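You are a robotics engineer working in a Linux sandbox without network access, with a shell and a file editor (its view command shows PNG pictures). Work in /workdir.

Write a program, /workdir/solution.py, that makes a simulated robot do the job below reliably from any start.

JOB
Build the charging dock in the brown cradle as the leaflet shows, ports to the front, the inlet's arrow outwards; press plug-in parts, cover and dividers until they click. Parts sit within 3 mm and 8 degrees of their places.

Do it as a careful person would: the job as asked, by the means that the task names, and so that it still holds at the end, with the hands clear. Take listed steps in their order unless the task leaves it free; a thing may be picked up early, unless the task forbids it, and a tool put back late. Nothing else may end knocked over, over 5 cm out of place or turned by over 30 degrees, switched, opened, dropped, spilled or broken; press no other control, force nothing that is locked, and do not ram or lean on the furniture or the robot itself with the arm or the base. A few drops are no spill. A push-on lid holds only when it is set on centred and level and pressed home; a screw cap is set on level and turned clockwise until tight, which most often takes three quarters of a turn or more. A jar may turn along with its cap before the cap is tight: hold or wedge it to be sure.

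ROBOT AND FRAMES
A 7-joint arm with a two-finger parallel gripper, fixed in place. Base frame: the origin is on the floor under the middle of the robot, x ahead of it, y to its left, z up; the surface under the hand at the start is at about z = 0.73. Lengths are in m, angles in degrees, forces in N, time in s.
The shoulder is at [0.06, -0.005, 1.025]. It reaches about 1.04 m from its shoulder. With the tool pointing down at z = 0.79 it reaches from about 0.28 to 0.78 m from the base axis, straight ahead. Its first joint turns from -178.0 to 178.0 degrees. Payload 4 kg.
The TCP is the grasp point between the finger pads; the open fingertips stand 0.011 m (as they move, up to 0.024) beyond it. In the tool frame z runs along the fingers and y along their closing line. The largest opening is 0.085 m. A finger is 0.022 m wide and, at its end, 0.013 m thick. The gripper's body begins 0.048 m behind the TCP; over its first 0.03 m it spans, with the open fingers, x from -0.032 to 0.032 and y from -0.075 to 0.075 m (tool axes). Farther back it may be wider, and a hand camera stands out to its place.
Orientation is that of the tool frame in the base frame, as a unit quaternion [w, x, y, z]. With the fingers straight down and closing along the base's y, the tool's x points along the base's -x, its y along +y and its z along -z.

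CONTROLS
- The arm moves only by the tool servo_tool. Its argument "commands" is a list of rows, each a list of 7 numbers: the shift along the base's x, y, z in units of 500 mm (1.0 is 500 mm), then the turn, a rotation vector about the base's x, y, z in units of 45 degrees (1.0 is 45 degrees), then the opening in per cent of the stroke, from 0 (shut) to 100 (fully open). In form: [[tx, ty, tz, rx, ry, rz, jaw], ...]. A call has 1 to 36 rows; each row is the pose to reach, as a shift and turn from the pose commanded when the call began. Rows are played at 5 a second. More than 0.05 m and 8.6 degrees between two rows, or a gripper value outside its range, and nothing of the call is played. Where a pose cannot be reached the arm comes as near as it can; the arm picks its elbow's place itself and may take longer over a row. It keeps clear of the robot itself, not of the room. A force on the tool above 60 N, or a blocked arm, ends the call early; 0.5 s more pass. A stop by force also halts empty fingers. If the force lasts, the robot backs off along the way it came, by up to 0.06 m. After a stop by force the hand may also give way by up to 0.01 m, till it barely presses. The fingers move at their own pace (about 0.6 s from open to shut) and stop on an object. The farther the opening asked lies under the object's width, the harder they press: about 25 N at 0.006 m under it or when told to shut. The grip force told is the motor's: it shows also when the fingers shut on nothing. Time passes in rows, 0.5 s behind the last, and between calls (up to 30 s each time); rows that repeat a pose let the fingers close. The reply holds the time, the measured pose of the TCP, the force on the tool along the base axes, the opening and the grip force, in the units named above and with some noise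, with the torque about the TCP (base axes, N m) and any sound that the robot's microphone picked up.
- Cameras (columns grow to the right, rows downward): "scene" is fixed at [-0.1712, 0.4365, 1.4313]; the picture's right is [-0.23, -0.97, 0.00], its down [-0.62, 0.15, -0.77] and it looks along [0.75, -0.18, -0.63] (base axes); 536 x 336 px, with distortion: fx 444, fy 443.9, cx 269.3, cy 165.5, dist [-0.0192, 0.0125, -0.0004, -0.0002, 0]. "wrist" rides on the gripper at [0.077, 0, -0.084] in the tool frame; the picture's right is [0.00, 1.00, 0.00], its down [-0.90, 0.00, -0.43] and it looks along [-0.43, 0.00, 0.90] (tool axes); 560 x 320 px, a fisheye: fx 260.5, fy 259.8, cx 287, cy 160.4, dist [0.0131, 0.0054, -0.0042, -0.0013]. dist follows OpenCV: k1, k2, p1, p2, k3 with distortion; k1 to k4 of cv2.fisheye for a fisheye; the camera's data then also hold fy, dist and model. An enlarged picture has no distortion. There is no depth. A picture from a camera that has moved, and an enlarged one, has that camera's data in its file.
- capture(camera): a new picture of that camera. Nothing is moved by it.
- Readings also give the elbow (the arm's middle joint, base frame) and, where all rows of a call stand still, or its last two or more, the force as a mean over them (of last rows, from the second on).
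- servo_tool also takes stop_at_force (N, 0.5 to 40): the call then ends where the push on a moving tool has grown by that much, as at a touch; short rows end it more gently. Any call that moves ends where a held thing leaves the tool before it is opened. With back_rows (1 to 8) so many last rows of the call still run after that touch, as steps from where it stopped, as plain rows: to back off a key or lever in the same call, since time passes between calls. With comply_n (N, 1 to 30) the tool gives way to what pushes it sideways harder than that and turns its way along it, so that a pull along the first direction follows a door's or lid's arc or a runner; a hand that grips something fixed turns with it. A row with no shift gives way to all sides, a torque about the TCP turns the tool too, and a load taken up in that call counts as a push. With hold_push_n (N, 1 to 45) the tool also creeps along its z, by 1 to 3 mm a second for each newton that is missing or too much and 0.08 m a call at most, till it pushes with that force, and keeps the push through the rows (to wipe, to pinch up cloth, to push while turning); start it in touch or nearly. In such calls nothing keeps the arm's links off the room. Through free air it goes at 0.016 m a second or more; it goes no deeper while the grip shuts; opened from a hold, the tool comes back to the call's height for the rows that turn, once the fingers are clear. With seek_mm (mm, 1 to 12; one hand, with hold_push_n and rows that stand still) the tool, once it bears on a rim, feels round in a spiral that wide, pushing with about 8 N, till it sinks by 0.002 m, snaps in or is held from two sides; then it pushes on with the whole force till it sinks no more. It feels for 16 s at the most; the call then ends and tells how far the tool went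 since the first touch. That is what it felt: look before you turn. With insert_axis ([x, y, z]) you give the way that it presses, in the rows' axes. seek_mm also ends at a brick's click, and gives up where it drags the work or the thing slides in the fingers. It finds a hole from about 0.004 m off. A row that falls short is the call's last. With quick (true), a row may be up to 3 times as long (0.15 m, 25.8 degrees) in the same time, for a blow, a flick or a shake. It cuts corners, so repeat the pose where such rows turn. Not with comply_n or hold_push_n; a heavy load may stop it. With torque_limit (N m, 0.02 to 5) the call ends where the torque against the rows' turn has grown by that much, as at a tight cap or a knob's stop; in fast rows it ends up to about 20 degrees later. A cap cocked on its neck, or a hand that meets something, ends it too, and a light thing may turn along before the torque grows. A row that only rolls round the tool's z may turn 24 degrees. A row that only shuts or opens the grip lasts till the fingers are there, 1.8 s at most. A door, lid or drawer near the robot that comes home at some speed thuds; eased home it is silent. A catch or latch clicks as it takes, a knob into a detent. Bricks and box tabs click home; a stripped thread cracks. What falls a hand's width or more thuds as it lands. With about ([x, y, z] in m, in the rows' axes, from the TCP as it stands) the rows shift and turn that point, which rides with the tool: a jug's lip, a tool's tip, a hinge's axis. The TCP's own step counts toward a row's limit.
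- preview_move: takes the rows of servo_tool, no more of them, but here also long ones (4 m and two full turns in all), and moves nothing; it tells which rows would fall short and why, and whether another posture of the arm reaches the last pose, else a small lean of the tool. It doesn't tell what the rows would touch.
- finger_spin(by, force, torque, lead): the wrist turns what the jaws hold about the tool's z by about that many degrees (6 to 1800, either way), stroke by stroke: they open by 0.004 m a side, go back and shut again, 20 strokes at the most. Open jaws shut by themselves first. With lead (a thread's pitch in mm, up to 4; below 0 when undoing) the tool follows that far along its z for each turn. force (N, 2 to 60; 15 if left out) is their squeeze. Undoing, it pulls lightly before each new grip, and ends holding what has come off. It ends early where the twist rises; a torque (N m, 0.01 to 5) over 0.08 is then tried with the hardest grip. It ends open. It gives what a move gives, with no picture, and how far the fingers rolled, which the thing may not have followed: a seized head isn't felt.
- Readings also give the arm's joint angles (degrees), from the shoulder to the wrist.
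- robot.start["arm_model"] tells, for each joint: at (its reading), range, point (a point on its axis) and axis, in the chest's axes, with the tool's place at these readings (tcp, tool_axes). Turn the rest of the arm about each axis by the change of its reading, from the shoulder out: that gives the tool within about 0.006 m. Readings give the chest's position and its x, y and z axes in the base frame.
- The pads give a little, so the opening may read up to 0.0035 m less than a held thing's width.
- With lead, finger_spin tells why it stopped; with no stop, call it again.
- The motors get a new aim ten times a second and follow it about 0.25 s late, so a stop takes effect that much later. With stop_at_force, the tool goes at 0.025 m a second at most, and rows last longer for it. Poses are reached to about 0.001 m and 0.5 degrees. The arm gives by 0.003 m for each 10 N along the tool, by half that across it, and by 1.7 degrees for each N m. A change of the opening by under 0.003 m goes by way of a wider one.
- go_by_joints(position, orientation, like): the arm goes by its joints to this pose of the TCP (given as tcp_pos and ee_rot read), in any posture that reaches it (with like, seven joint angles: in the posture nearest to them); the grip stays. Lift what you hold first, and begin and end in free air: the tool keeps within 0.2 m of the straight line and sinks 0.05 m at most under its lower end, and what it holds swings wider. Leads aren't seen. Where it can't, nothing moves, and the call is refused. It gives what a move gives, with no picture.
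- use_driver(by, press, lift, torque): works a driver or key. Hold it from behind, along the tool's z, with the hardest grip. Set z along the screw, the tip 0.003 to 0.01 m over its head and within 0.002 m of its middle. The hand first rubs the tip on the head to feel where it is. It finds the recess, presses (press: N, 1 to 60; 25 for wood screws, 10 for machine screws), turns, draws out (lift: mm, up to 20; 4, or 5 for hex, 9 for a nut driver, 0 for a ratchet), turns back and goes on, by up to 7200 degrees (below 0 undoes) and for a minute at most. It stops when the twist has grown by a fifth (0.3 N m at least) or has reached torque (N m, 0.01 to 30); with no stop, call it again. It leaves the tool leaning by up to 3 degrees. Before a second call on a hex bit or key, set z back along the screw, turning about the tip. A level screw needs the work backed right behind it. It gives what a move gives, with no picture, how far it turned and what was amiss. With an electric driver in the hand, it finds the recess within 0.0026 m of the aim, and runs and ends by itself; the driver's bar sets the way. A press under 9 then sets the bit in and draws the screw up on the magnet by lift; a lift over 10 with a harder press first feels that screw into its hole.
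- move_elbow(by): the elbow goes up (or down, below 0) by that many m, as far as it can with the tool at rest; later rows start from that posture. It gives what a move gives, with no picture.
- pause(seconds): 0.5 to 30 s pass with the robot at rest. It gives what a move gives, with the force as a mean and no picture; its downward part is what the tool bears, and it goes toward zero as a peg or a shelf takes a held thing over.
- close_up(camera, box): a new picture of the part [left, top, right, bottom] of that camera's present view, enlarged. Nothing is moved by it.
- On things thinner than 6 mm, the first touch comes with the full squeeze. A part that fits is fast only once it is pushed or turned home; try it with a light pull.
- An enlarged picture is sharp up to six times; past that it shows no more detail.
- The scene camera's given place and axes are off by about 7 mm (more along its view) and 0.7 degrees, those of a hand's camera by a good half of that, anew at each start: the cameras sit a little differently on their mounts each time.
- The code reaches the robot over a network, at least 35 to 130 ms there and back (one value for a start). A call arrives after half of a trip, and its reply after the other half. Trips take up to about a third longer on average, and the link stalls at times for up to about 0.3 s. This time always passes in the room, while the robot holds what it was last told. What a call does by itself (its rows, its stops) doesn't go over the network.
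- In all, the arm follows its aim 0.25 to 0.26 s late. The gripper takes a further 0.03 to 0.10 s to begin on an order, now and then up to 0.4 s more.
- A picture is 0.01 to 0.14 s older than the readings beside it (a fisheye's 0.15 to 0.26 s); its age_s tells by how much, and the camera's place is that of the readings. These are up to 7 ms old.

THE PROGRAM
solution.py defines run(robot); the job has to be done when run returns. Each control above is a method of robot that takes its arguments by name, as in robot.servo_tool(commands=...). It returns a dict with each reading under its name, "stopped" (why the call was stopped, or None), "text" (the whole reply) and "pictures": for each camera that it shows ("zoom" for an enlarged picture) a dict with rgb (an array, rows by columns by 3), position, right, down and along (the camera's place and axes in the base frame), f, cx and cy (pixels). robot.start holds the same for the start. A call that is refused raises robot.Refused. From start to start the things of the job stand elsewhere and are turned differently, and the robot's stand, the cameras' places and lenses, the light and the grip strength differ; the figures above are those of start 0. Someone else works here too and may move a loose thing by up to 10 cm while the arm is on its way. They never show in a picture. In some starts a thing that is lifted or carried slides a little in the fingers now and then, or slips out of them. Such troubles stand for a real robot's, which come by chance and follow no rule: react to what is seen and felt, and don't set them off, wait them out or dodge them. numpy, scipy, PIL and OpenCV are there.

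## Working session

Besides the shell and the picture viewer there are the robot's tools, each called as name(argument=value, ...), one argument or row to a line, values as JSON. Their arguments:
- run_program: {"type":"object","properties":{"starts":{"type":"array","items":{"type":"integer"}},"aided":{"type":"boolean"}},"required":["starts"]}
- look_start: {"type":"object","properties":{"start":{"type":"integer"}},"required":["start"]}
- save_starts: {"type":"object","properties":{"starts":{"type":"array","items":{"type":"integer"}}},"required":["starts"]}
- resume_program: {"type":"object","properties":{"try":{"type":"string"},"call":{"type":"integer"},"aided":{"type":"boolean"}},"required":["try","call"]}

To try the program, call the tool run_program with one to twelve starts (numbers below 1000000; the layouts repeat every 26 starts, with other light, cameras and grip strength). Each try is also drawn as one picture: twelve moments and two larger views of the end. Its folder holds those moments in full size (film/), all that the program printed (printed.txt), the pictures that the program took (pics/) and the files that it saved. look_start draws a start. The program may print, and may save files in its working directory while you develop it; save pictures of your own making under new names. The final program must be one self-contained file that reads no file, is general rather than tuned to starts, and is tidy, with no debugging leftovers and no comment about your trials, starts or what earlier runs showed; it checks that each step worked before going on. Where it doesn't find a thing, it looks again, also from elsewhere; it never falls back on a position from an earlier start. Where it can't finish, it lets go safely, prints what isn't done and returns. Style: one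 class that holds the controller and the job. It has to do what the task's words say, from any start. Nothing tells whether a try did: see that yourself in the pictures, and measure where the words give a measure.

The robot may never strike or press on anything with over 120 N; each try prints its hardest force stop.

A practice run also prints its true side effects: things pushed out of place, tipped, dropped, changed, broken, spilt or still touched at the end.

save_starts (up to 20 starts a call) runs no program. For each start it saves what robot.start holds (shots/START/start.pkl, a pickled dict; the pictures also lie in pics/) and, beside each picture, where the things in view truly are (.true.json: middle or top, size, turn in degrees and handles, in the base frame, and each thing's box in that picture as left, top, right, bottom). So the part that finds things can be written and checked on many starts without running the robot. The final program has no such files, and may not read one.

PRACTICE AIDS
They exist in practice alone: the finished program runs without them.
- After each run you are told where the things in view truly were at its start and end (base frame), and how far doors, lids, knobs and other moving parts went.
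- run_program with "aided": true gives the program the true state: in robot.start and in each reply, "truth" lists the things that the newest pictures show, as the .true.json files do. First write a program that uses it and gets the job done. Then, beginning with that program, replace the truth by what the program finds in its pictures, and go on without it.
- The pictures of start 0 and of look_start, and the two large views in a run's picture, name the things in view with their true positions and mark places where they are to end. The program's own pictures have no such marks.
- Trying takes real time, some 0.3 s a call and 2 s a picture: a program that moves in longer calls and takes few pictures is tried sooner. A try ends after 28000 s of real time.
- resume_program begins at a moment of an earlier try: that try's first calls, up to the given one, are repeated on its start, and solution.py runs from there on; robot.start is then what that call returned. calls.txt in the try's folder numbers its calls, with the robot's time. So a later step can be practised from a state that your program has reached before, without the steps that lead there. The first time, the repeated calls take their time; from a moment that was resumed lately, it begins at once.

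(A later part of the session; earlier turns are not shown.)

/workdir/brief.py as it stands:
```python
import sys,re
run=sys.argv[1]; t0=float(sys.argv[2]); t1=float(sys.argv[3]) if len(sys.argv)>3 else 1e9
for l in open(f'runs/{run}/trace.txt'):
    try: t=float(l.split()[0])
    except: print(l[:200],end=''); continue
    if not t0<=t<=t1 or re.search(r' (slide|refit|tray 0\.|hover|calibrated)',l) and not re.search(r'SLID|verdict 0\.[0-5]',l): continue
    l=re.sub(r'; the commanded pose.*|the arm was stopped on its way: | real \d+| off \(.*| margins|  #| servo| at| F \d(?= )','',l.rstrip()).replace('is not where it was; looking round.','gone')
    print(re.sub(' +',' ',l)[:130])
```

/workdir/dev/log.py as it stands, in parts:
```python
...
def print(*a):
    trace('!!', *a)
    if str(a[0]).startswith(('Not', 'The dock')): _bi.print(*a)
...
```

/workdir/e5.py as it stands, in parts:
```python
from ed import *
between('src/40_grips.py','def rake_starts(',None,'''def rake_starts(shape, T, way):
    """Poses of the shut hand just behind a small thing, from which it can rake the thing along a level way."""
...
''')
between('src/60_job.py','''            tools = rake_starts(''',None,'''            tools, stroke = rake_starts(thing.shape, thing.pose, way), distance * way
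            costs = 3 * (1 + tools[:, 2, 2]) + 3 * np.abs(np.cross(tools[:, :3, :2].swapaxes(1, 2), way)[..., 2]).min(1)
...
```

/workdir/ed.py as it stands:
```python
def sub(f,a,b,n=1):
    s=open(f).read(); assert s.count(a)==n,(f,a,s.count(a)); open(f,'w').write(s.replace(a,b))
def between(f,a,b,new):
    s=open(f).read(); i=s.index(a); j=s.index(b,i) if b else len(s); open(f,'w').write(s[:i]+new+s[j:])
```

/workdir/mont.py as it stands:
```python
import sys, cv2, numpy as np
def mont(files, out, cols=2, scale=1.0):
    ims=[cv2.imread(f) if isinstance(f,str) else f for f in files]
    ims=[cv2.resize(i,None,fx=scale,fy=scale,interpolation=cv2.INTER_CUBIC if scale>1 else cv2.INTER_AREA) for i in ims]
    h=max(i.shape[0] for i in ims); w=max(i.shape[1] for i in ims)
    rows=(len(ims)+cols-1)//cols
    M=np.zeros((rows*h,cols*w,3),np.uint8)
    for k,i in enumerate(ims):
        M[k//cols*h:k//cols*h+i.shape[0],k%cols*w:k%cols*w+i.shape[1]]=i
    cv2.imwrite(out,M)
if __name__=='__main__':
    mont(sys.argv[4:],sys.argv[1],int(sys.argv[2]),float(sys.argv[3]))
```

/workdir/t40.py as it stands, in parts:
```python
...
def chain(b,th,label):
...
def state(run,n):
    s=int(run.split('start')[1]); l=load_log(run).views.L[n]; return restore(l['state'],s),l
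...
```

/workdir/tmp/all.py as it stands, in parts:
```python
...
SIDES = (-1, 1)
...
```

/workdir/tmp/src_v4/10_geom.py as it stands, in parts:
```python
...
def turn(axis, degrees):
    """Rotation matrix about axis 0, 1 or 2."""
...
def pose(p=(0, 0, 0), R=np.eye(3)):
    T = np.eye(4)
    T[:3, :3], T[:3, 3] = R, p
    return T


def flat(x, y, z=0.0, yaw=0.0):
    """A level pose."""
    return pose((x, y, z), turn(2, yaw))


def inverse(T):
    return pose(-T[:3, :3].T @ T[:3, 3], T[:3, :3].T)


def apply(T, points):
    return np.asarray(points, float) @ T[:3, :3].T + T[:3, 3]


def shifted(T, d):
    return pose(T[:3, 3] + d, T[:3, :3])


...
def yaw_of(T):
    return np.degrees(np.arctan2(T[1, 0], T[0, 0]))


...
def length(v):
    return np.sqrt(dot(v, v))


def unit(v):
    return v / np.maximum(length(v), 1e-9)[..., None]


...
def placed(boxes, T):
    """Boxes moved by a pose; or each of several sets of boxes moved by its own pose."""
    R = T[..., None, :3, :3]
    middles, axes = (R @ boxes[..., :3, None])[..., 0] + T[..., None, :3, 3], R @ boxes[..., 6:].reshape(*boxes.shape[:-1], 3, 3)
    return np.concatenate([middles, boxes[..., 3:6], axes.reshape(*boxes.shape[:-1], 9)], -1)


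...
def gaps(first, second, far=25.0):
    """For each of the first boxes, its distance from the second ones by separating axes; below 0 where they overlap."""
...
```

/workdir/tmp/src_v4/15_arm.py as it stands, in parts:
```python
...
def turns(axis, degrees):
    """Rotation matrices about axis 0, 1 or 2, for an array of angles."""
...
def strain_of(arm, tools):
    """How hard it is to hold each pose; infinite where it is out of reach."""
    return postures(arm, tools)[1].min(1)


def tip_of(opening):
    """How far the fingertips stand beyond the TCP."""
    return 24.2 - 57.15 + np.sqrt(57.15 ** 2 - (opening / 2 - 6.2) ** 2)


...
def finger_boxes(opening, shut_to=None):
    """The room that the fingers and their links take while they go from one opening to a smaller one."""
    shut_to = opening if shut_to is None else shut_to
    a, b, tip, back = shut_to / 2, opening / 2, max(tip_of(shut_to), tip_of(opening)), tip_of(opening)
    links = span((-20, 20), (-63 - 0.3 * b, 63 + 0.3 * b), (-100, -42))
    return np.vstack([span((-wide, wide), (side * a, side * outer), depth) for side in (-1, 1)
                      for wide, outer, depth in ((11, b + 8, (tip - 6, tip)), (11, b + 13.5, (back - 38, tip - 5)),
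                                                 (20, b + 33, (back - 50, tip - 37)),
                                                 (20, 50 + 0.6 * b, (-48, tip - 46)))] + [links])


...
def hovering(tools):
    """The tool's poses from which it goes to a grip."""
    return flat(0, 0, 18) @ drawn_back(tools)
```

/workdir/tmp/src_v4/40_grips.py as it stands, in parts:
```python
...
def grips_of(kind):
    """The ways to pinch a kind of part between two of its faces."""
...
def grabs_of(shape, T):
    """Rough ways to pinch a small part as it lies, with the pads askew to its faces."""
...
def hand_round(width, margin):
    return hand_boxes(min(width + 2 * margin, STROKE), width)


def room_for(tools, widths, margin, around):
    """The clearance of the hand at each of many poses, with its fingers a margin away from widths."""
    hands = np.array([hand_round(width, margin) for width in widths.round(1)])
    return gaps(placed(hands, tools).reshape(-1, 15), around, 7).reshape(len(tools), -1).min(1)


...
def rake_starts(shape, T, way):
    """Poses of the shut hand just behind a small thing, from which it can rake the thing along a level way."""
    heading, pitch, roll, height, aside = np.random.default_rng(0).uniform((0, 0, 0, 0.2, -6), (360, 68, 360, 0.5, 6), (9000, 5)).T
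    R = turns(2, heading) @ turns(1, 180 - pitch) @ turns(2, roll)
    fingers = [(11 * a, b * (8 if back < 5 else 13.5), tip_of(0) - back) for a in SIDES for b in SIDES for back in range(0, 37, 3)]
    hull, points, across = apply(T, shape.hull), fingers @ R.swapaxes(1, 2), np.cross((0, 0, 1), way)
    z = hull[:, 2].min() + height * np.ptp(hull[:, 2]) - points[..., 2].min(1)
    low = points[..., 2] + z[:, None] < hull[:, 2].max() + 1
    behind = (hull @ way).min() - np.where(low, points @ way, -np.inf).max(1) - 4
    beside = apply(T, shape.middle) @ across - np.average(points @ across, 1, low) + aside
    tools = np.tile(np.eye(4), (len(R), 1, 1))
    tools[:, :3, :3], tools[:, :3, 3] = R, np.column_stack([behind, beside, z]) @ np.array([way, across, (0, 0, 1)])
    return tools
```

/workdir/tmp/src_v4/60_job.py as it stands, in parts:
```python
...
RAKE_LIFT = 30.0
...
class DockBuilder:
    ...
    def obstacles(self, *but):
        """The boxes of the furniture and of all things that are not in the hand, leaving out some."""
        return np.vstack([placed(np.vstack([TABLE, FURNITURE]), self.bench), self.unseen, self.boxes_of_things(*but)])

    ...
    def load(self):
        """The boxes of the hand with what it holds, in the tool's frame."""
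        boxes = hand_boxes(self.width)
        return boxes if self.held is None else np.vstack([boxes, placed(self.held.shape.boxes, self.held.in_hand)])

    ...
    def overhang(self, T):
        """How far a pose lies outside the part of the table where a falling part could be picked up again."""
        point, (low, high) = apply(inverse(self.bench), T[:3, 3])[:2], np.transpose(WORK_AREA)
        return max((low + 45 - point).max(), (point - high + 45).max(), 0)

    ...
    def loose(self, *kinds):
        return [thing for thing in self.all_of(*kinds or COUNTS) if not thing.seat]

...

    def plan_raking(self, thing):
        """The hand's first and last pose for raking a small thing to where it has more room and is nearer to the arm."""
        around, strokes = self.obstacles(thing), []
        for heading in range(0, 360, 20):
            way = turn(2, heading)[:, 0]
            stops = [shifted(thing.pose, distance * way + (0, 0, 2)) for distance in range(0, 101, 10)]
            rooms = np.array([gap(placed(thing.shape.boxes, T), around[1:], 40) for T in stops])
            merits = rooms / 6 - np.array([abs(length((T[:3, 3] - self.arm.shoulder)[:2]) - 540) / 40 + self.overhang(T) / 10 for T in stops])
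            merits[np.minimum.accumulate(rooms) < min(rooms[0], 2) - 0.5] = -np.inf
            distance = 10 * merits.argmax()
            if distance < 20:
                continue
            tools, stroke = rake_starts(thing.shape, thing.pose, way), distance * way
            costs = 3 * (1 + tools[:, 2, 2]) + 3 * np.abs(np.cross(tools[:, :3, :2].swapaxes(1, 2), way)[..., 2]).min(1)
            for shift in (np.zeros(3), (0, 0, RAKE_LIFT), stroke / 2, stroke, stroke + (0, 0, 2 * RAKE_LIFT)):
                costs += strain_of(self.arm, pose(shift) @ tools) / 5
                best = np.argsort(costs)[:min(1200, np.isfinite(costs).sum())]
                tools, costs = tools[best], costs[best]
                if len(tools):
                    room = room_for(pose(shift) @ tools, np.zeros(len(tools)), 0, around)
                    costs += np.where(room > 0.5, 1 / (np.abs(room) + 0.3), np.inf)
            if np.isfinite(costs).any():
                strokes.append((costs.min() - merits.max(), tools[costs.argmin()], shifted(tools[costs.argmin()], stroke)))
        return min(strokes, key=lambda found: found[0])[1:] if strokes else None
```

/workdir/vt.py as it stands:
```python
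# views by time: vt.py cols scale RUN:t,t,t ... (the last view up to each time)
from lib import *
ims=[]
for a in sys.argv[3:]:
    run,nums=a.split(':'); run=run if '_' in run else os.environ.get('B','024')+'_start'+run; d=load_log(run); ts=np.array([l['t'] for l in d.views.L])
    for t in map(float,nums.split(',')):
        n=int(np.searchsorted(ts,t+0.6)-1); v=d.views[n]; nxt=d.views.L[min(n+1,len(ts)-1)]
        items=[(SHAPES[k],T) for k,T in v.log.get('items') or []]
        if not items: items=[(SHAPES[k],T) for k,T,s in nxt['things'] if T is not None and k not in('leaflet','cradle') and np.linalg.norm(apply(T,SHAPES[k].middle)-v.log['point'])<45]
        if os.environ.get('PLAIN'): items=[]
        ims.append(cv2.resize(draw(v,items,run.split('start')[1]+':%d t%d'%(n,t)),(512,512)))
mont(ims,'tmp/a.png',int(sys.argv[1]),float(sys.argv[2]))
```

```bash
cd /workdir; python3 - <<'E'
from ed import *
sub('src/15_arm.py',"""                      for wide, outer, depth in ((11, b + 8, (tip - 6, tip)), (11, b + 13.5, (back - 38, tip - 5)),
                                                 (20, b + 33, (back - 50, tip - 37)),
                                                 (20, 50 + 0.6 * b, (-48, tip - 46)))] + [links])""",
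"""                      for wide, inner, outer, depth in ((11, a, b + 8, (tip - 6, tip)), (11, a, b + 13.5, (back - 38, tip - 5)),
                                                        (20, a, b + 33, (back - 50, tip - 38)),
                                                        (14, a + 25, b + 37, (back - 50, tip - 29)),
                                                        (20, a, 50 + 0.6 * b, (-48, tip - 46)))] + [links])""")
sub('src/15_arm.py',"(side * a, side * outer)","(side * inner, side * outer)")
E
cat ed.py; PLAIN=1 python3 vt.py 2 1.2 1:1440,1445,1461,1530; cat t43.py | head -40; grep -n "blue port" runs/024_start1/printed.txt | head -3; python3 - <<'E'
import json
for x in json.load(open('/workdir/shots/1/pics/000_scene.true.json'))['things']:
    if 'blue' in x['name'] or 'leaf' in x['name']: print(x['name'],x['centre'],x['yaw'],x['tilt'],x['size'])
E
```

```text
def sub(f,a,b,n=1):
    s=open(f).read(); assert s.count(a)==n,(f,a,s.count(a)); open(f,'w').write(s.replace(a,b))
def between(f,a,b,new):
    s=open(f).read(); i=s.index(a); j=s.index(b,i) if b else len(s); open(f,'w').write(s[:i]+new+s[j:])
from sim import *
b=world(1); th=min(b.all_of('blue'),key=lambda t:np.linalg.norm(apply(inverse(b.bench),t.pose[:3,3])-(-252,153,8))); Bi=inverse(b.bench)
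for t in b.things[3:]:
    if t is not th: t.pose=None
b.one('leaflet').pose=b.bench@BY_CRADLE['leaflet']
around=b.obstacles(th); rng=np.random.default_rng(0); hull=apply(th.pose,th.shape.hull); tip=tip_of(0)
print(apply(Bi,hull).min(0),apply(Bi,hull).max(0))
low,high=hull[:,2].min(),hull[:,2].max()
fingers = np.array([(x, y * (8 if back < 5 else 13.5), tip - back) for x in (-11, 11) for y in SIDES for back in range(0, 37, 2)])
for wd in ((0,-1,0),(-0.3,-1,0),(-0.7,-0.7,0),(-1,0,0)):
    way=b.bench[:3,:3]@unit(np.array(wd,float)); across=np.cross((0,0,1),way); tools=[];par=[]
    for k in range(30000):
        h,p,r,c,o=rng.uniform(-40,90),rng.uniform(20,70),rng.uniform(-180,180),rng.uniform(3,9),rng.uniform(-8,8)
        R=pointing(h+yaw_of(b.bench)+80,p)@turn(2,r); pts=fingers@R.T; z=low+c-pts[:,2].min(); pts=pts[pts[:,2]+z<high+1]
        tools.append(pose(((hull@way).min()-(pts@way).max()-3)*way+(apply(th.pose,th.shape.middle)@across-(pts@across).mean()+o)*across+(0,0,z),R)); par.append((h,p,r,c,o))
    tools=np.array(tools); par=np.array(par); ok=np.isfinite(np.concatenate([strain_of(b.arm,x) for x in np.array_split(tools,10)]))
    room=np.concatenate([room_for(x,np.zeros(len(x)),0,around[1:]) for x in np.array_split(tools[ok],10)])
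    print(wd,ok.sum(),(room>0.5).sum())
    for i in np.argsort(-room)[:4]: print('  %.1f'%room[i],par[ok][i],(Bi@tools[ok][i])[:3,2])
blue port module [0.745, 0.118, 0.752] 42.0 16 [0.018, 0.016, 0.026]
blue port module [0.93, -0.049, 0.738] 111.0 90 [0.018, 0.016, 0.026]
blue port module [0.786, 0.138, 0.743] -79.0 12 [0.018, 0.016, 0.026]
```

View /workdir/tmp/a.png

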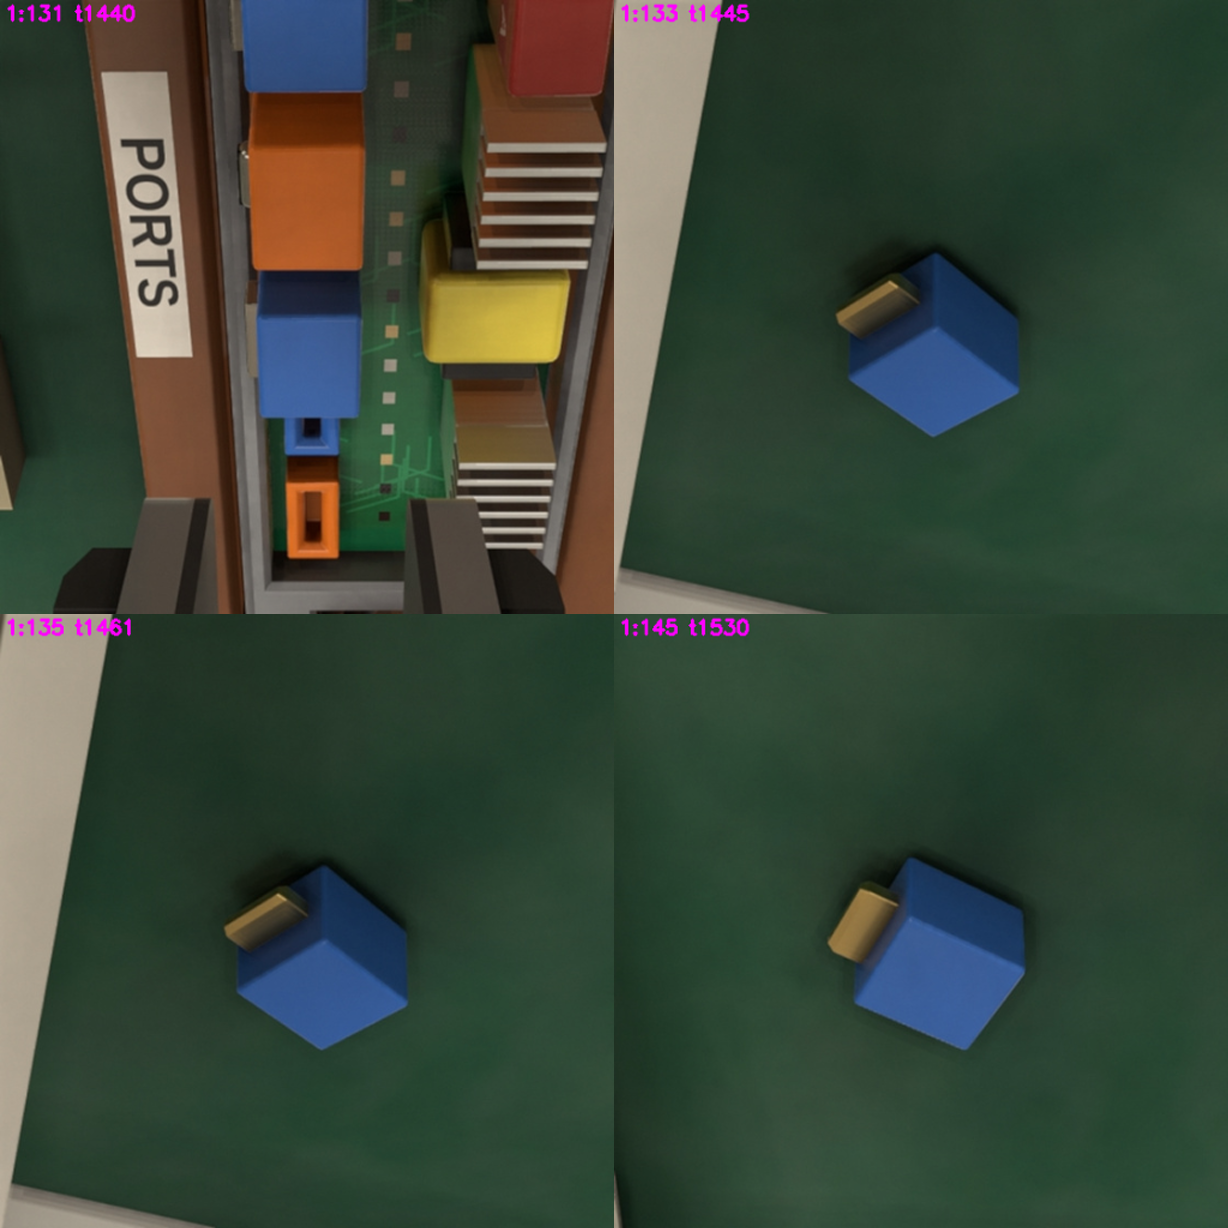

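```bash
cd /workdir; cat > t49.py <<'E'
from t40 import *
b,l=state('024_start1',135); Bi=inverse(b.bench)
th=min([t for t in b.loose('blue') if t.pose is not None],key=lambda t:np.linalg.norm(apply(t.pose,t.shape.middle)-l['point']))
print('shoulder',apply(Bi,b.arm.shoulder),'part',apply(Bi@th.pose,th.shape.middle),(Bi@th.pose)[:3,:3],'leaflet',(Bi@b.one('leaflet').pose)[:3,3], 'dist',length((th.pose[:3,3]-b.arm.shoulder)[:2]))
around=b.obstacles(th)
for name,g in (('grips',grips_of('blue')),('grabs',grabs_of(th.shape,th.pose))):
    tools=th.pose@g.tools; ok=tools[:,2,2]<-0.2
    s=np.array([strain_of(b.arm,x) for x in (tools,hovering(tools),flat(0,0,45)@tools)])
    print(name,len(tools),ok.sum(),(ok&np.isfinite(s)).sum(1))
    i=np.nonzero(ok&np.isfinite(s).all(0))[0]
    for label,ar in (('table',around[:1]),('rest',around[1:]),('all',around)):
        r=room_for(tools[i],g.widths[i],1.7,ar) if len(i) else np.array([-99]); print('  ',label,np.sort(r)[::-1][:5])
    if len(i):
      for k in i[np.argsort(-r)[:4]]:
        hb=placed(hand_round(round(g.widths[k],1),1.7),tools[k]); print('   ',(Bi@tools[k])[:3,2],(Bi@tools[k])[:3,1],g.widths[k].round(),gaps(hb,around).round())
E
python3 t49.py
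```

```text
shoulder [ 317.97 -492.63  294.76] part [-262.5   157.34    7.8 ] [[-0.39  0.01 -0.92]
 [-0.92 -0.04  0.39]
 [-0.03  1.    0.02]] leaflet [ 0.11 61.27  0.48] dist 859.6892385635566
grips 7580 2286 [478 478 478]
   table [7. 7. 7. 7. 7.]
   rest [-40.21 -40.21 -40.87 -40.87 -41.03]
   all [-40.21 -40.21 -40.87 -40.87 -41.03]
    [-0.47  0.23 -0.85] [-0.39 -0.92 -0.03] 18.0 [ 10.  14.   3.   6. -12.   9.  13.  24.  25.  13. -40. -40. -40. -26.   5. -18.]
    [-0.47  0.23 -0.85] [0.39 0.92 0.03] 18.0 [  9.  13.  24.  25.  13.  10.  14.   3.   6. -12. -40. -40. -40.  10. -33. -14.]
    [-0.47  0.23 -0.85] [-0.39 -0.92 -0.03] 18.0 [  8.  12.   4.   7. -11.   7.  11.  24.  25.  14. -39. -39. -41. -27.   6. -19.]
    [-0.47  0.23 -0.85] [0.39 0.92 0.03] 18.0 [  7.  11.  24.  25.  14.   8.  12.   4.   7. -11. -39. -39. -41.  11. -34. -14.]
grabs 5670 5670 [ 986 1116 1004]
   table [3.38 3.38 3.38 3.38 3.38]
   rest [-2.16 -2.16 -2.16 -2.16 -3.15]
   all [-4.48 -4.48 -6.57 -6.57 -8.66]
    [-0.14  0.53 -0.84] [0.26 0.84 0.48] 24.0 [-4. -3. 13.  5. 14. 12. 16. 17. 21. 11.  1. -2.  3. 25. -1. 25.]
    [-0.14  0.53 -0.84] [-0.26 -0.84 -0.48] 24.0 [12. 16. 17. 21. 11. -4. -3. 13.  5. 14.  1. -2.  3.  4. 25. 25.]
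    [-0.14  0.53 -0.84] [-0.26 -0.84 -0.48] 24.0 [10. 14. 17. 22. 11. -7. -5. 11.  3. 12.  1. -2.  1.  2. 25. 25.]
    [-0.14  0.53 -0.84] [0.26 0.84 0.48] 24.0 [-7. -5. 11.  3. 12. 10. 14. 17. 22. 11.  1. -2.  1. 25. -3. 25.]
```

View /workdir/shots/1/pics/000_scene.png

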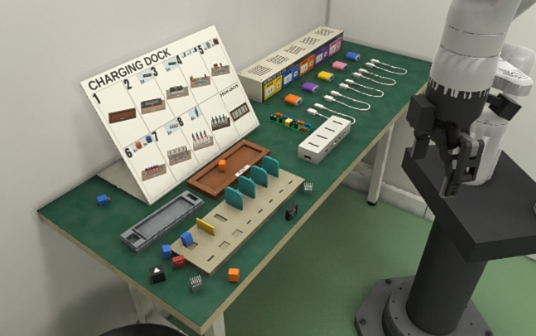

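```bash
cd /workdir; cat > t50.py <<'E'
from t40 import *
import lib
b,l=state('024_start1',135); Bi=inverse(b.bench)
th=min([t for t in b.loose('blue') if t.pose is not None],key=lambda t:np.linalg.norm(apply(t.pose,t.shape.middle)-l['point']))
around=b.obstacles(th); rng=np.random.default_rng(0); hull=apply(th.pose,th.shape.hull); mid=apply(th.pose,th.shape.boxes[0,:3])
N=150000
h,p,r=rng.uniform(60,150,N),rng.uniform(25,75,N),rng.uniform(0,360,N)
R=turns(2,h+yaw_of(b.bench))@turns(1,180-p)@turns(2,r)
def best(label,tools,widths,margin,par):
    ok=np.isfinite(np.concatenate([strain_of(b.arm,x) for x in np.array_split(tools,30)]))
    i=np.nonzero(ok)[0]
    room=np.concatenate([room_for(tools[x],widths[x],margin,around) for x in np.array_split(i,30)])
    print(label,ok.sum(),(room>0.5).sum())
    for k in np.argsort(-room)[:4]:
        j=i[k]; print('  %.1f'%room[k],par[j].round(),'w %.0f'%widths[j],gaps(placed(hand_round(round(widths[j],1),margin),tools[j]),around).round())
def make(R,p):
    T=np.tile(np.eye(4),(len(R),1,1)); T[:,:3,:3]=R; T[:,:3,3]=p; return T
# grabs
across=(hull-mid)@R[:,:,1].T; w=np.ptp(across,axis=0).round(); beyond=rng.uniform(-1,6,N); side=rng.uniform(-6,6,N)
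tools=make(R,mid+R[:,:,1]*((across.max(0)+across.min(0))/2)[:,None]+R[:,:,2]*(beyond-tip_of(w))[:,None]+R[:,:,0]*side[:,None])
best('grab',tools,w,1.7,np.c_[h,p,r,beyond,side])
# press
tip=np.array([(x,y,tip_of(0)) for x in(-11,11) for y in(-8,8)]); pts=tip@R.swapaxes(1,2); low=pts[np.arange(N),pts[...,2].argmin(1)]
tools=make(R,np.array([*mid[:2],hull[:,2].max()])-low)
best('press',tools,np.zeros(N),0,np.c_[h,p,r])
for wd in (200,230,250,270,300):
    way=b.bench[:3,:3]@turn(2,wd)[:,0]; across=np.cross((0,0,1),way)
    fingers=[(11*a,c*(8 if back<5 else 13.5),tip_of(0)-back) for a in SIDES for c in SIDES for back in range(0,37,3)]
    points=fingers@R.swapaxes(1,2); height=rng.uniform(0.2,0.7,N)
    z=hull[:,2].min()+height*np.ptp(hull[:,2])-points[...,2].min(1); lo=points[...,2]+z[:,None]<hull[:,2].max()+1
    behind=(hull@way).min()-np.where(lo,points@way,-np.inf).max(1)-2; beside=mid@across-np.average(points@across,1,lo)+side
    best('rake %d'%wd,make(R,np.column_stack([behind,beside,z])@np.array([way,across,(0,0,1)])),np.zeros(N),0,np.c_[h,p,r,height*100,side])
E
time python3 t50.py
```

```text
grab 99036 0
  -2.3 [107.  31. 302.   0.  -4.] w 23 [12. 16. 19. 24. 13. -2. -0. 17.  9. 19.  2. -0. -1.  2. 25. 25.]
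  -2.4 [107.  31. 296.  -1.  -5.] w 25 [14. 18. 24. 25. 19. -2. -1. 17.  8. 18.  9.  3. -2. -2. 25. 25.]
  -2.9 [103.  31. 297.  -1.  -0.] w 24 [13. 17. 18. 22. 12. -3. -1. 16.  8. 17.  3.  0.  2.  4. 25. 25.]
  -2.9 [105.  32. 123.  -0.   1.] w 22 [-3. -1. 16.  8. 17. 11. 15. 16. 20.  9. -1. -2.  3. 25.  0. 25.]
press 95184 5184
  7.0 [101.  54. 281.] w 0 [23. 25. 25. 25. 25. 16. 15. 17. 10.  9. 10. 17. 25. 11. 25. 25.]
  7.0 [ 99.  39. 287.] w 0 [21. 25. 25. 25. 25. 16. 17. 25. 21. 25. 23. 16. 14.  9. 25. 25.]
  7.0 [93. 45. 88.] w 0 [16. 16. 21. 16. 19. 22. 25. 23. 25. 22. 18.  8. 23. 25. 13. 25.]
  7.0 [ 92.  47. 281.] w 0 [22. 25. 25. 25. 25. 16. 16. 23. 15. 16. 20. 25. 25. 22. 25. 25.]
rake 200 104539 4
  1.3 [ 82.  52. 264.  68.  -4.] w 0 [16. 16. 11. 17. 12. 12. 10. 10.  6.  6.  8.  1. 17.  7. 25. 25.]
  0.7 [80. 56. 87. 61. -2.] w 0 [11.  9. 10.  3.  2. 13. 13.  8. 13.  9.  2.  1. 23. 25.  8. 25.]
  0.7 [83. 52. 87. 69. -4.] w 0 [12. 11. 10.  7.  6. 15. 16. 10. 15. 10.  8.  1. 18. 25.  5. 25.]
  0.6 [ 81.  52. 266.  56.  -1.] w 0 [13. 14.  9. 13.  9. 10.  8.  9.  5.  5.  7.  1. 17.  8. 25. 25.]
rake 230 93356 63
  4.5 [ 88.  50. 294.  65.  -2.] w 0 [16. 19. 18. 21. 11. 11. 10. 14.  8.  8.  6.  5. 13.  5. 25. 25.]
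  4.4 [ 88.  54. 297.  65.  -6.] w 0 [17. 20. 19. 22. 11. 11. 10. 12.  6.  5.  5.  6. 15.  4. 25. 25.]
  4.1 [ 86.  52. 288.  69.  -3.] w 0 [18. 21. 16. 20. 11. 12. 11. 14.  7.  7.  7.  4. 15.  6. 25. 25.]
  3.7 [ 87.  54. 268.  70.   6.] w 0 [19. 22. 15. 21. 15. 12. 11. 14.  6.  5.  7.  4. 16.  5. 25. 25.]
rake 250 87718 83
  5.1 [ 89.  53. 287.  69.  -0.] w 0 [18. 21. 23. 25. 18. 12. 11. 13.  6.  5.  7. 10. 16.  5. 25. 25.]
  5.0 [ 90.  52. 281.  67.   3.] w 0 [18. 21. 20. 25. 17. 12. 10. 14.  6.  6.  8.  7. 15.  5. 25. 25.]
  4.8 [ 88.  54. 282.  69.  -5.] w 0 [18. 21. 25. 25. 24. 12. 11. 13.  6.  5.  6. 15. 16.  5. 25. 25.]
  4.3 [ 89.  53. 283.  63.   2.] w 0 [17. 20. 19. 24. 15. 11. 10. 13.  5.  4.  6.  7. 16.  6. 25. 25.]
rake 270 81772 24
  4.3 [90. 55. 90. 69. -4.] w 0 [12. 11. 14.  5.  4. 19. 22. 25. 25. 25.  5. 25. 16. 25.  5. 25.]
  3.9 [91. 54. 91. 65. -5.] w 0 [12. 10. 13.  5.  4. 18. 21. 25. 25. 25.  5. 25. 14. 25.  4. 25.]
  3.3 [ 87.  56. 303.  68.   5.] w 0 [17. 20. 19. 21. 10. 12. 11. 11.  6.  4.  3.  7. 16.  4. 25. 25.]
  3.1 [90. 53. 88. 62. -3.] w 0 [11. 10. 14.  5.  5. 17. 20. 25. 25. 25.  7. 25. 16. 25.  3. 25.]
rake 300 76201 756
  7.0 [93. 51. 83. 69. -6.] w 0 [12. 11. 15.  7.  7. 18. 21. 25. 25. 25. 10. 25. 25. 25. 12. 25.]
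  7.0 [ 96.  50. 115.  66.  -4.] w 0 [11. 10. 15.  9.  9. 16. 19. 25. 25. 25. 13. 23.  9. 25.  8. 25.]
  7.0 [ 90.  69. 185.  66.  -1.] w 0 [11. 13. 17. 21. 20. 11. 12. 14. 16. 16.  9. 15. 21. 25.  7. 25.]
  7.0 [ 93.  59. 196.  56.  -5.] w 0 [11. 14. 23. 25. 25.  9. 10. 15. 15. 15.  8. 21. 17. 25. 24. 25.]
real	3m28.134s
user	3m7.603s
sys	0m16.878s
```

```bash
cd /workdir; python3 - <<'E'
from ed import *
sub('src/40_grips.py',"uniform((0, 0, 0, 0.2, -6), (360, 68, 360, 0.5, 6), (9000, 5)).T","uniform((0, 0, 0, 0.2, -6), (360, 68, 360, 0.7, 6), (24000, 5)).T")
sub('src/40_grips.py',"\"\"\"Poses of the shut hand just behind a small thing, from which it can rake the thing along a level way.\"\"\"","\"\"\"Poses of the shut hand just behind a small thing, from which it can rake the thing along a level way, and their costs.\"\"\"")
sub('src/40_grips.py',"- np.where(low, points @ way, -np.inf).max(1) - 4","- np.where(low, points @ way, -np.inf).max(1) - 3")
sub('src/40_grips.py',"""np.array([way, across, (0, 0, 1)])
    return tools""","""np.array([way, across, (0, 0, 1)])
    return tools, 4 * height + 3 * (1 + R[:, 2, 2]) + 3 * np.abs(across @ R[:, :, :2] / np.hypot(R[:, 0, :2], R[:, 1, :2])).min(1)""")
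between('src/60_job.py',"    def plan_raking(self, thing):",None,'''    def plan_raking(self, thing):
        """The hand's first and last pose for raking a small thing to where it has more room and is nearer to the arm."""
        around, strokes = self.obstacles(thing), []
        for heading in range(0, 360, 15):
            way = turn(2, heading)[:, 0]
            stops = [shifted(thing.pose, distance * way + (0, 0, 2)) for distance in range(0, 101, 10)]
            rooms = np.array([gap(placed(thing.shape.boxes, T), around[1:], 40) for T in stops])
            far = np.array([abs(length((T[:3, 3] - self.arm.shoulder)[:2]) - 540) / 40 + self.overhang(T) / 10 for T in stops])
            merits = np.where(np.minimum.accumulate(rooms) < min(rooms[0], 2) - 0.5, -np.inf, rooms / 6 - far)
            if merits.argmax() > 1:
                strokes.append((merits.max(), 10 * merits.argmax() * way))
        for _, stroke in sorted(strokes, key=lambda found: -found[0])[:10]:
            tools, costs = rake_starts(thing.shape, thing.pose, unit(stroke))
            for shift in (np.zeros(3), (0, 0, RAKE_LIFT), stroke / 2, stroke, stroke + (0, 0, 2 * RAKE_LIFT)):
                for some in np.array_split(np.arange(len(tools)), len(tools) // 2000 + 1) if len(tools) else ():
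                    room = room_for(pose(shift) @ tools[some], np.zeros(len(some)), 0, around)
                    costs[some] += strain_of(self.arm, pose(shift) @ tools[some]) / 5 + np.where(room > 1, 3 / np.maximum(room, 1), np.inf)
                best = np.argsort(costs)[:min(500, np.isfinite(costs).sum())]
                tools, costs = tools[best], costs[best]
            if len(tools):
                return tools[0], shifted(tools[0], stroke)
        return None
''')
E
cat > t51.py <<'E'
from t40 import *
b,l=state('024_start1',135)
th=min([t for t in b.loose('blue') if t.pose is not None],key=lambda t:np.linalg.norm(apply(t.pose,t.shape.middle)-l['point']))
chain(b,th,'far')
E
time python3 t51.py; python3 brief.py 024_start9 860 1500 | cut -c1-130 | head -90
```

```text
far None; rake (array([-256.,  175.,   35.]), array([-256.,   75.,   35.]), array([ 0.56, -0.64, -0.53])) > rough None c18.4 w20 t18/18 m[3. 3.] 2s > tray c15.4 w18 t14/75 m[6. 6.] 8s > board c4.4 w14 t0/0 m[6.  1.7] 2s
 872 gripped divider width 4.5 for 5.0
 876 DROP divider [-48. -83. 116.]
 880 !! Trouble: dropped
 880 === step 14 divider call 431
 881 !! The divider has slipped out.
 892 inspect divider 0.74 lead -0.00
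 904 inspect divider 0.75 lead -0.00
 904 plan divider > cover cost 1.5 w 5.0 [6. 6.] tilts 1 0
 922 gripped divider width 5.0 for 5.0
 926 DROP divider [-53. -67. 122.]
 931 !! Trouble: dropped
 931 === step 14 divider call 461
 932 !! The divider has slipped out.
 944 inspect divider 0.62 lead -0.00
 954 inspect divider 0.74 lead -0.00
 974 inspect divider 0.71 lead -0.00
 974 plan divider > cover cost 1.6 w 5.0 [6. 6.] tilts 3 0
 991 gripped divider width 5.2 for 5.0
 996 DROP divider [-61. -24. 135.]
1000 !! Trouble: dropped
1000 === step 14 divider call 494
1001 !! The divider has slipped out.
1025 inspect divider 0.32
1025 !! The divider gone
1052 found near divider 0.42 [573. 346. 773.]
1118 found divider 0.29 [587. 371. 773.]
1118 !! Trouble: the divider was not found
1118 === step 14 divider call 550
1139 inspect divider 0.82 lead 0.00
1139 plan divider > cover cost 1.5 w 5.0 [6. 6.] tilts 0 0
1153 gripped divider width 4.6 for 5.0
1164 574 stop4 [-0.3 -0. 0.7] w 4.6 touch snap
1166 put divider (-0.3 -0.4 0.7 | -0.2 0.2 -0.3)
1171 after divider (-0.2 0.2 -0.0 | -0.0 0.0 -0.2) 0.85 0.87 lead 0.00 view 118
1171 === step 15 divider call 579
1185 inspect divider 0.86 lead 0.00
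1185 plan divider > cover cost 1.6 w 5.0 [6. 6.] tilts 0 0
1201 gripped divider width 4.9 for 5.0
1212 605 stop4 [ 0.4 0.3 10.5] w 5.4 touch
1213 606 hold8 seek3 [ 0.2 -3.4 10.5] w 5.4
1230 607 hold16 seek4 [ 0.5 -2.9 10.4] w 5.4
1253 613 stop4 [-0.3 0.4 10.6] w 5.4 touch
1254 614 hold8 seek3 [-0.8 -3.2 10.1] w 5.4
1272 615 hold16 seek4 [-1. -3. 10.] w 5.4
1294 621 stop4 [-0.1 0.7 10.1] w 5.4 touch
1295 622 hold8 seek3 [-0.7 -3. 9.9] w 5.4
1312 623 hold16 seek4 [-0.5 -2.8 9.8] w 5.4
1332 !! Trouble: the divider would not go into the cover
1332 === step 15 divider call 624
1340 632 stop3 [ 0.1 0.1 -1.6] w 5.4 touch
1343 put divider (-0.3 0.0 -1.6 | -0.1 0.3 -0.3)
1357 inspect divider 0.89 lead -0.00
1357 plan divider > cover cost 1.5 w 5.0 [6. 6.] tilts 1 0
1372 gripped divider width 5.3 for 5.0
1382 659 stop4 [ 0.8 0.7 11.5] w 5.3 touch
1384 660 hold8 seek3 [ 0.4 -3. 11.4] w 5.3
1401 661 hold16 seek4 [ 0.7 -2.7 11.3] w 5.3
1422 666 stop4 [ 0.7 0.7 11.4] w 5.3 touch
1424 667 hold8 seek3 [ 0.2 -3.1 11. ] w 5.3
1441 668 hold16 seek4 [ 0.5 -2.8 10.9] w 5.3
1462 673 stop4 [-0.9 -0.1 11.1] w 5.3 touch
1463 674 hold8 seek3 [-2. -3.6 10.9] w 5.3
1481 675 hold16 seek4 [-2.2 -3.1 10.8] w 5.3
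1500 !! Trouble: the divider would not go into the cover
1500 === step 15 divider call 676
real	0m22.241s
user	0m21.744s
sys	0m0.563s
```

```bash
cd /workdir; PLAIN=1 python3 vt.py 4 0.75 9:1015,1025,1035,1045 4:817,846,890,905 4:1070,1085,1255,1275; python3 brief.py 024_start4 800 1500 | grep -v "=== " | cut -c1-120 | head -70
```

```text
 800 gripped divider width 4.8 for 5.0
 805 DROP divider [-64. -69. 122.]
 809 !! Trouble: dropped
 810 !! The divider has slipped out.
 821 inspect divider 0.61 lead 0.00
 832 inspect divider 0.71 lead 0.00
 846 inspect divider 0.80 lead -0.00
 846 plan divider > cover cost 1.4 w 5.0 [6. 6.] tilts 7 0
 869 gripped divider width 4.9 for 5.0
 873 DROP divider [-64. -31. 129.]
 878 !! Trouble: dropped
 879 !! The divider has slipped out.
 895 inspect divider 0.00
 895 !! The divider gone
 925 found near divider 0.02 [427. 396. 764.]
 985 found blue 0.80 [475. 240. 738.]
 985 found divider 0.76 [395. 431. 764.]
 985 found divider 0.50 [391. 431. 758.]
1010 inspect divider 0.80 lead 0.00
1024 inspect divider 0.83 lead -0.00
1024 plan divider > cover cost 1.6 w 5.0 [6. 6.] tilts 1 0
1042 gripped divider width 5.2 for 5.0
1047 DROP divider [ 3. -73. 120.]
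1052 !! Trouble: dropped
1053 !! The divider has slipped out.
1077 inspect divider 0.39
1077 !! The divider gone
1106 found near divider 0.47 [368. 472. 749.]
1165 found divider 0.61 [391. 428. 769.]
1165 found divider 0.43 [512. 377. 764.]
1183 inspect divider 0.59 lead 0.00
1194 inspect divider 0.70 lead 0.00
1209 inspect divider 0.83 lead 0.00
1209 plan divider > cover cost 1.6 w 5.0 [6. 6.] tilts 1 0
1226 gripped divider width 4.8 for 5.0
1231 DROP divider [-52. -28. 136.]
1236 !! Trouble: dropped
1237 !! The divider has slipped out.
1247 inspect divider 0.62 lead 0.00
1255 inspect divider 0.69 lead -0.00
1270 inspect divider 0.61 lead -0.00
1278 inspect divider 0.65 lead 0.00
1278 plan divider > cover cost 9.8 w 5.0 [6. 6.] tilts 14 75
1296 gripped divider width 4.9 for 5.0
1336 630 stop4 [ 0. -0.2 4. ] w 4.9 touch
1338 631 stop10 [ 0. -0.2 3.7] w 4.9 touch
1340 632 stop16 [-0.1 0.3 3.7] w 4.9 touch
1346 635 hold16 seek4 [ 1.3 -1.6 0.2] F 12 w 5.3
1370 641 stop4 [0.7 1.4 1. ] w 4.7 touch
1372 642 stop10 [0.2 1.5 0.7] w 4.7 touch
1381 647 hold16 seek4 [ 5.6 4.9 -5.1] F 12 w 4.7
1417 661 hold16 seek4 [ 3.6 3. -6.8] w 4.7
1437 !! Trouble: the divider would not go into the cover
1438 !! Trouble: there is no place to put the divider down
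1444 !! Trouble: there is no place to put the divider down
1451 !! Trouble: there is no place to put the divider down
1456 !! Trouble: there is no place to put the divider down
1463 !! Trouble: there is no place to put the divider down
1469 !! Trouble: there is no place to put the divider down
1469 669 stop3 [ 6.3 -0.5 -2.2] w 4.7 touch
1495 !! Not fitted: divider, divider, divider, divider
1495 end cpu 493 MB 259
```

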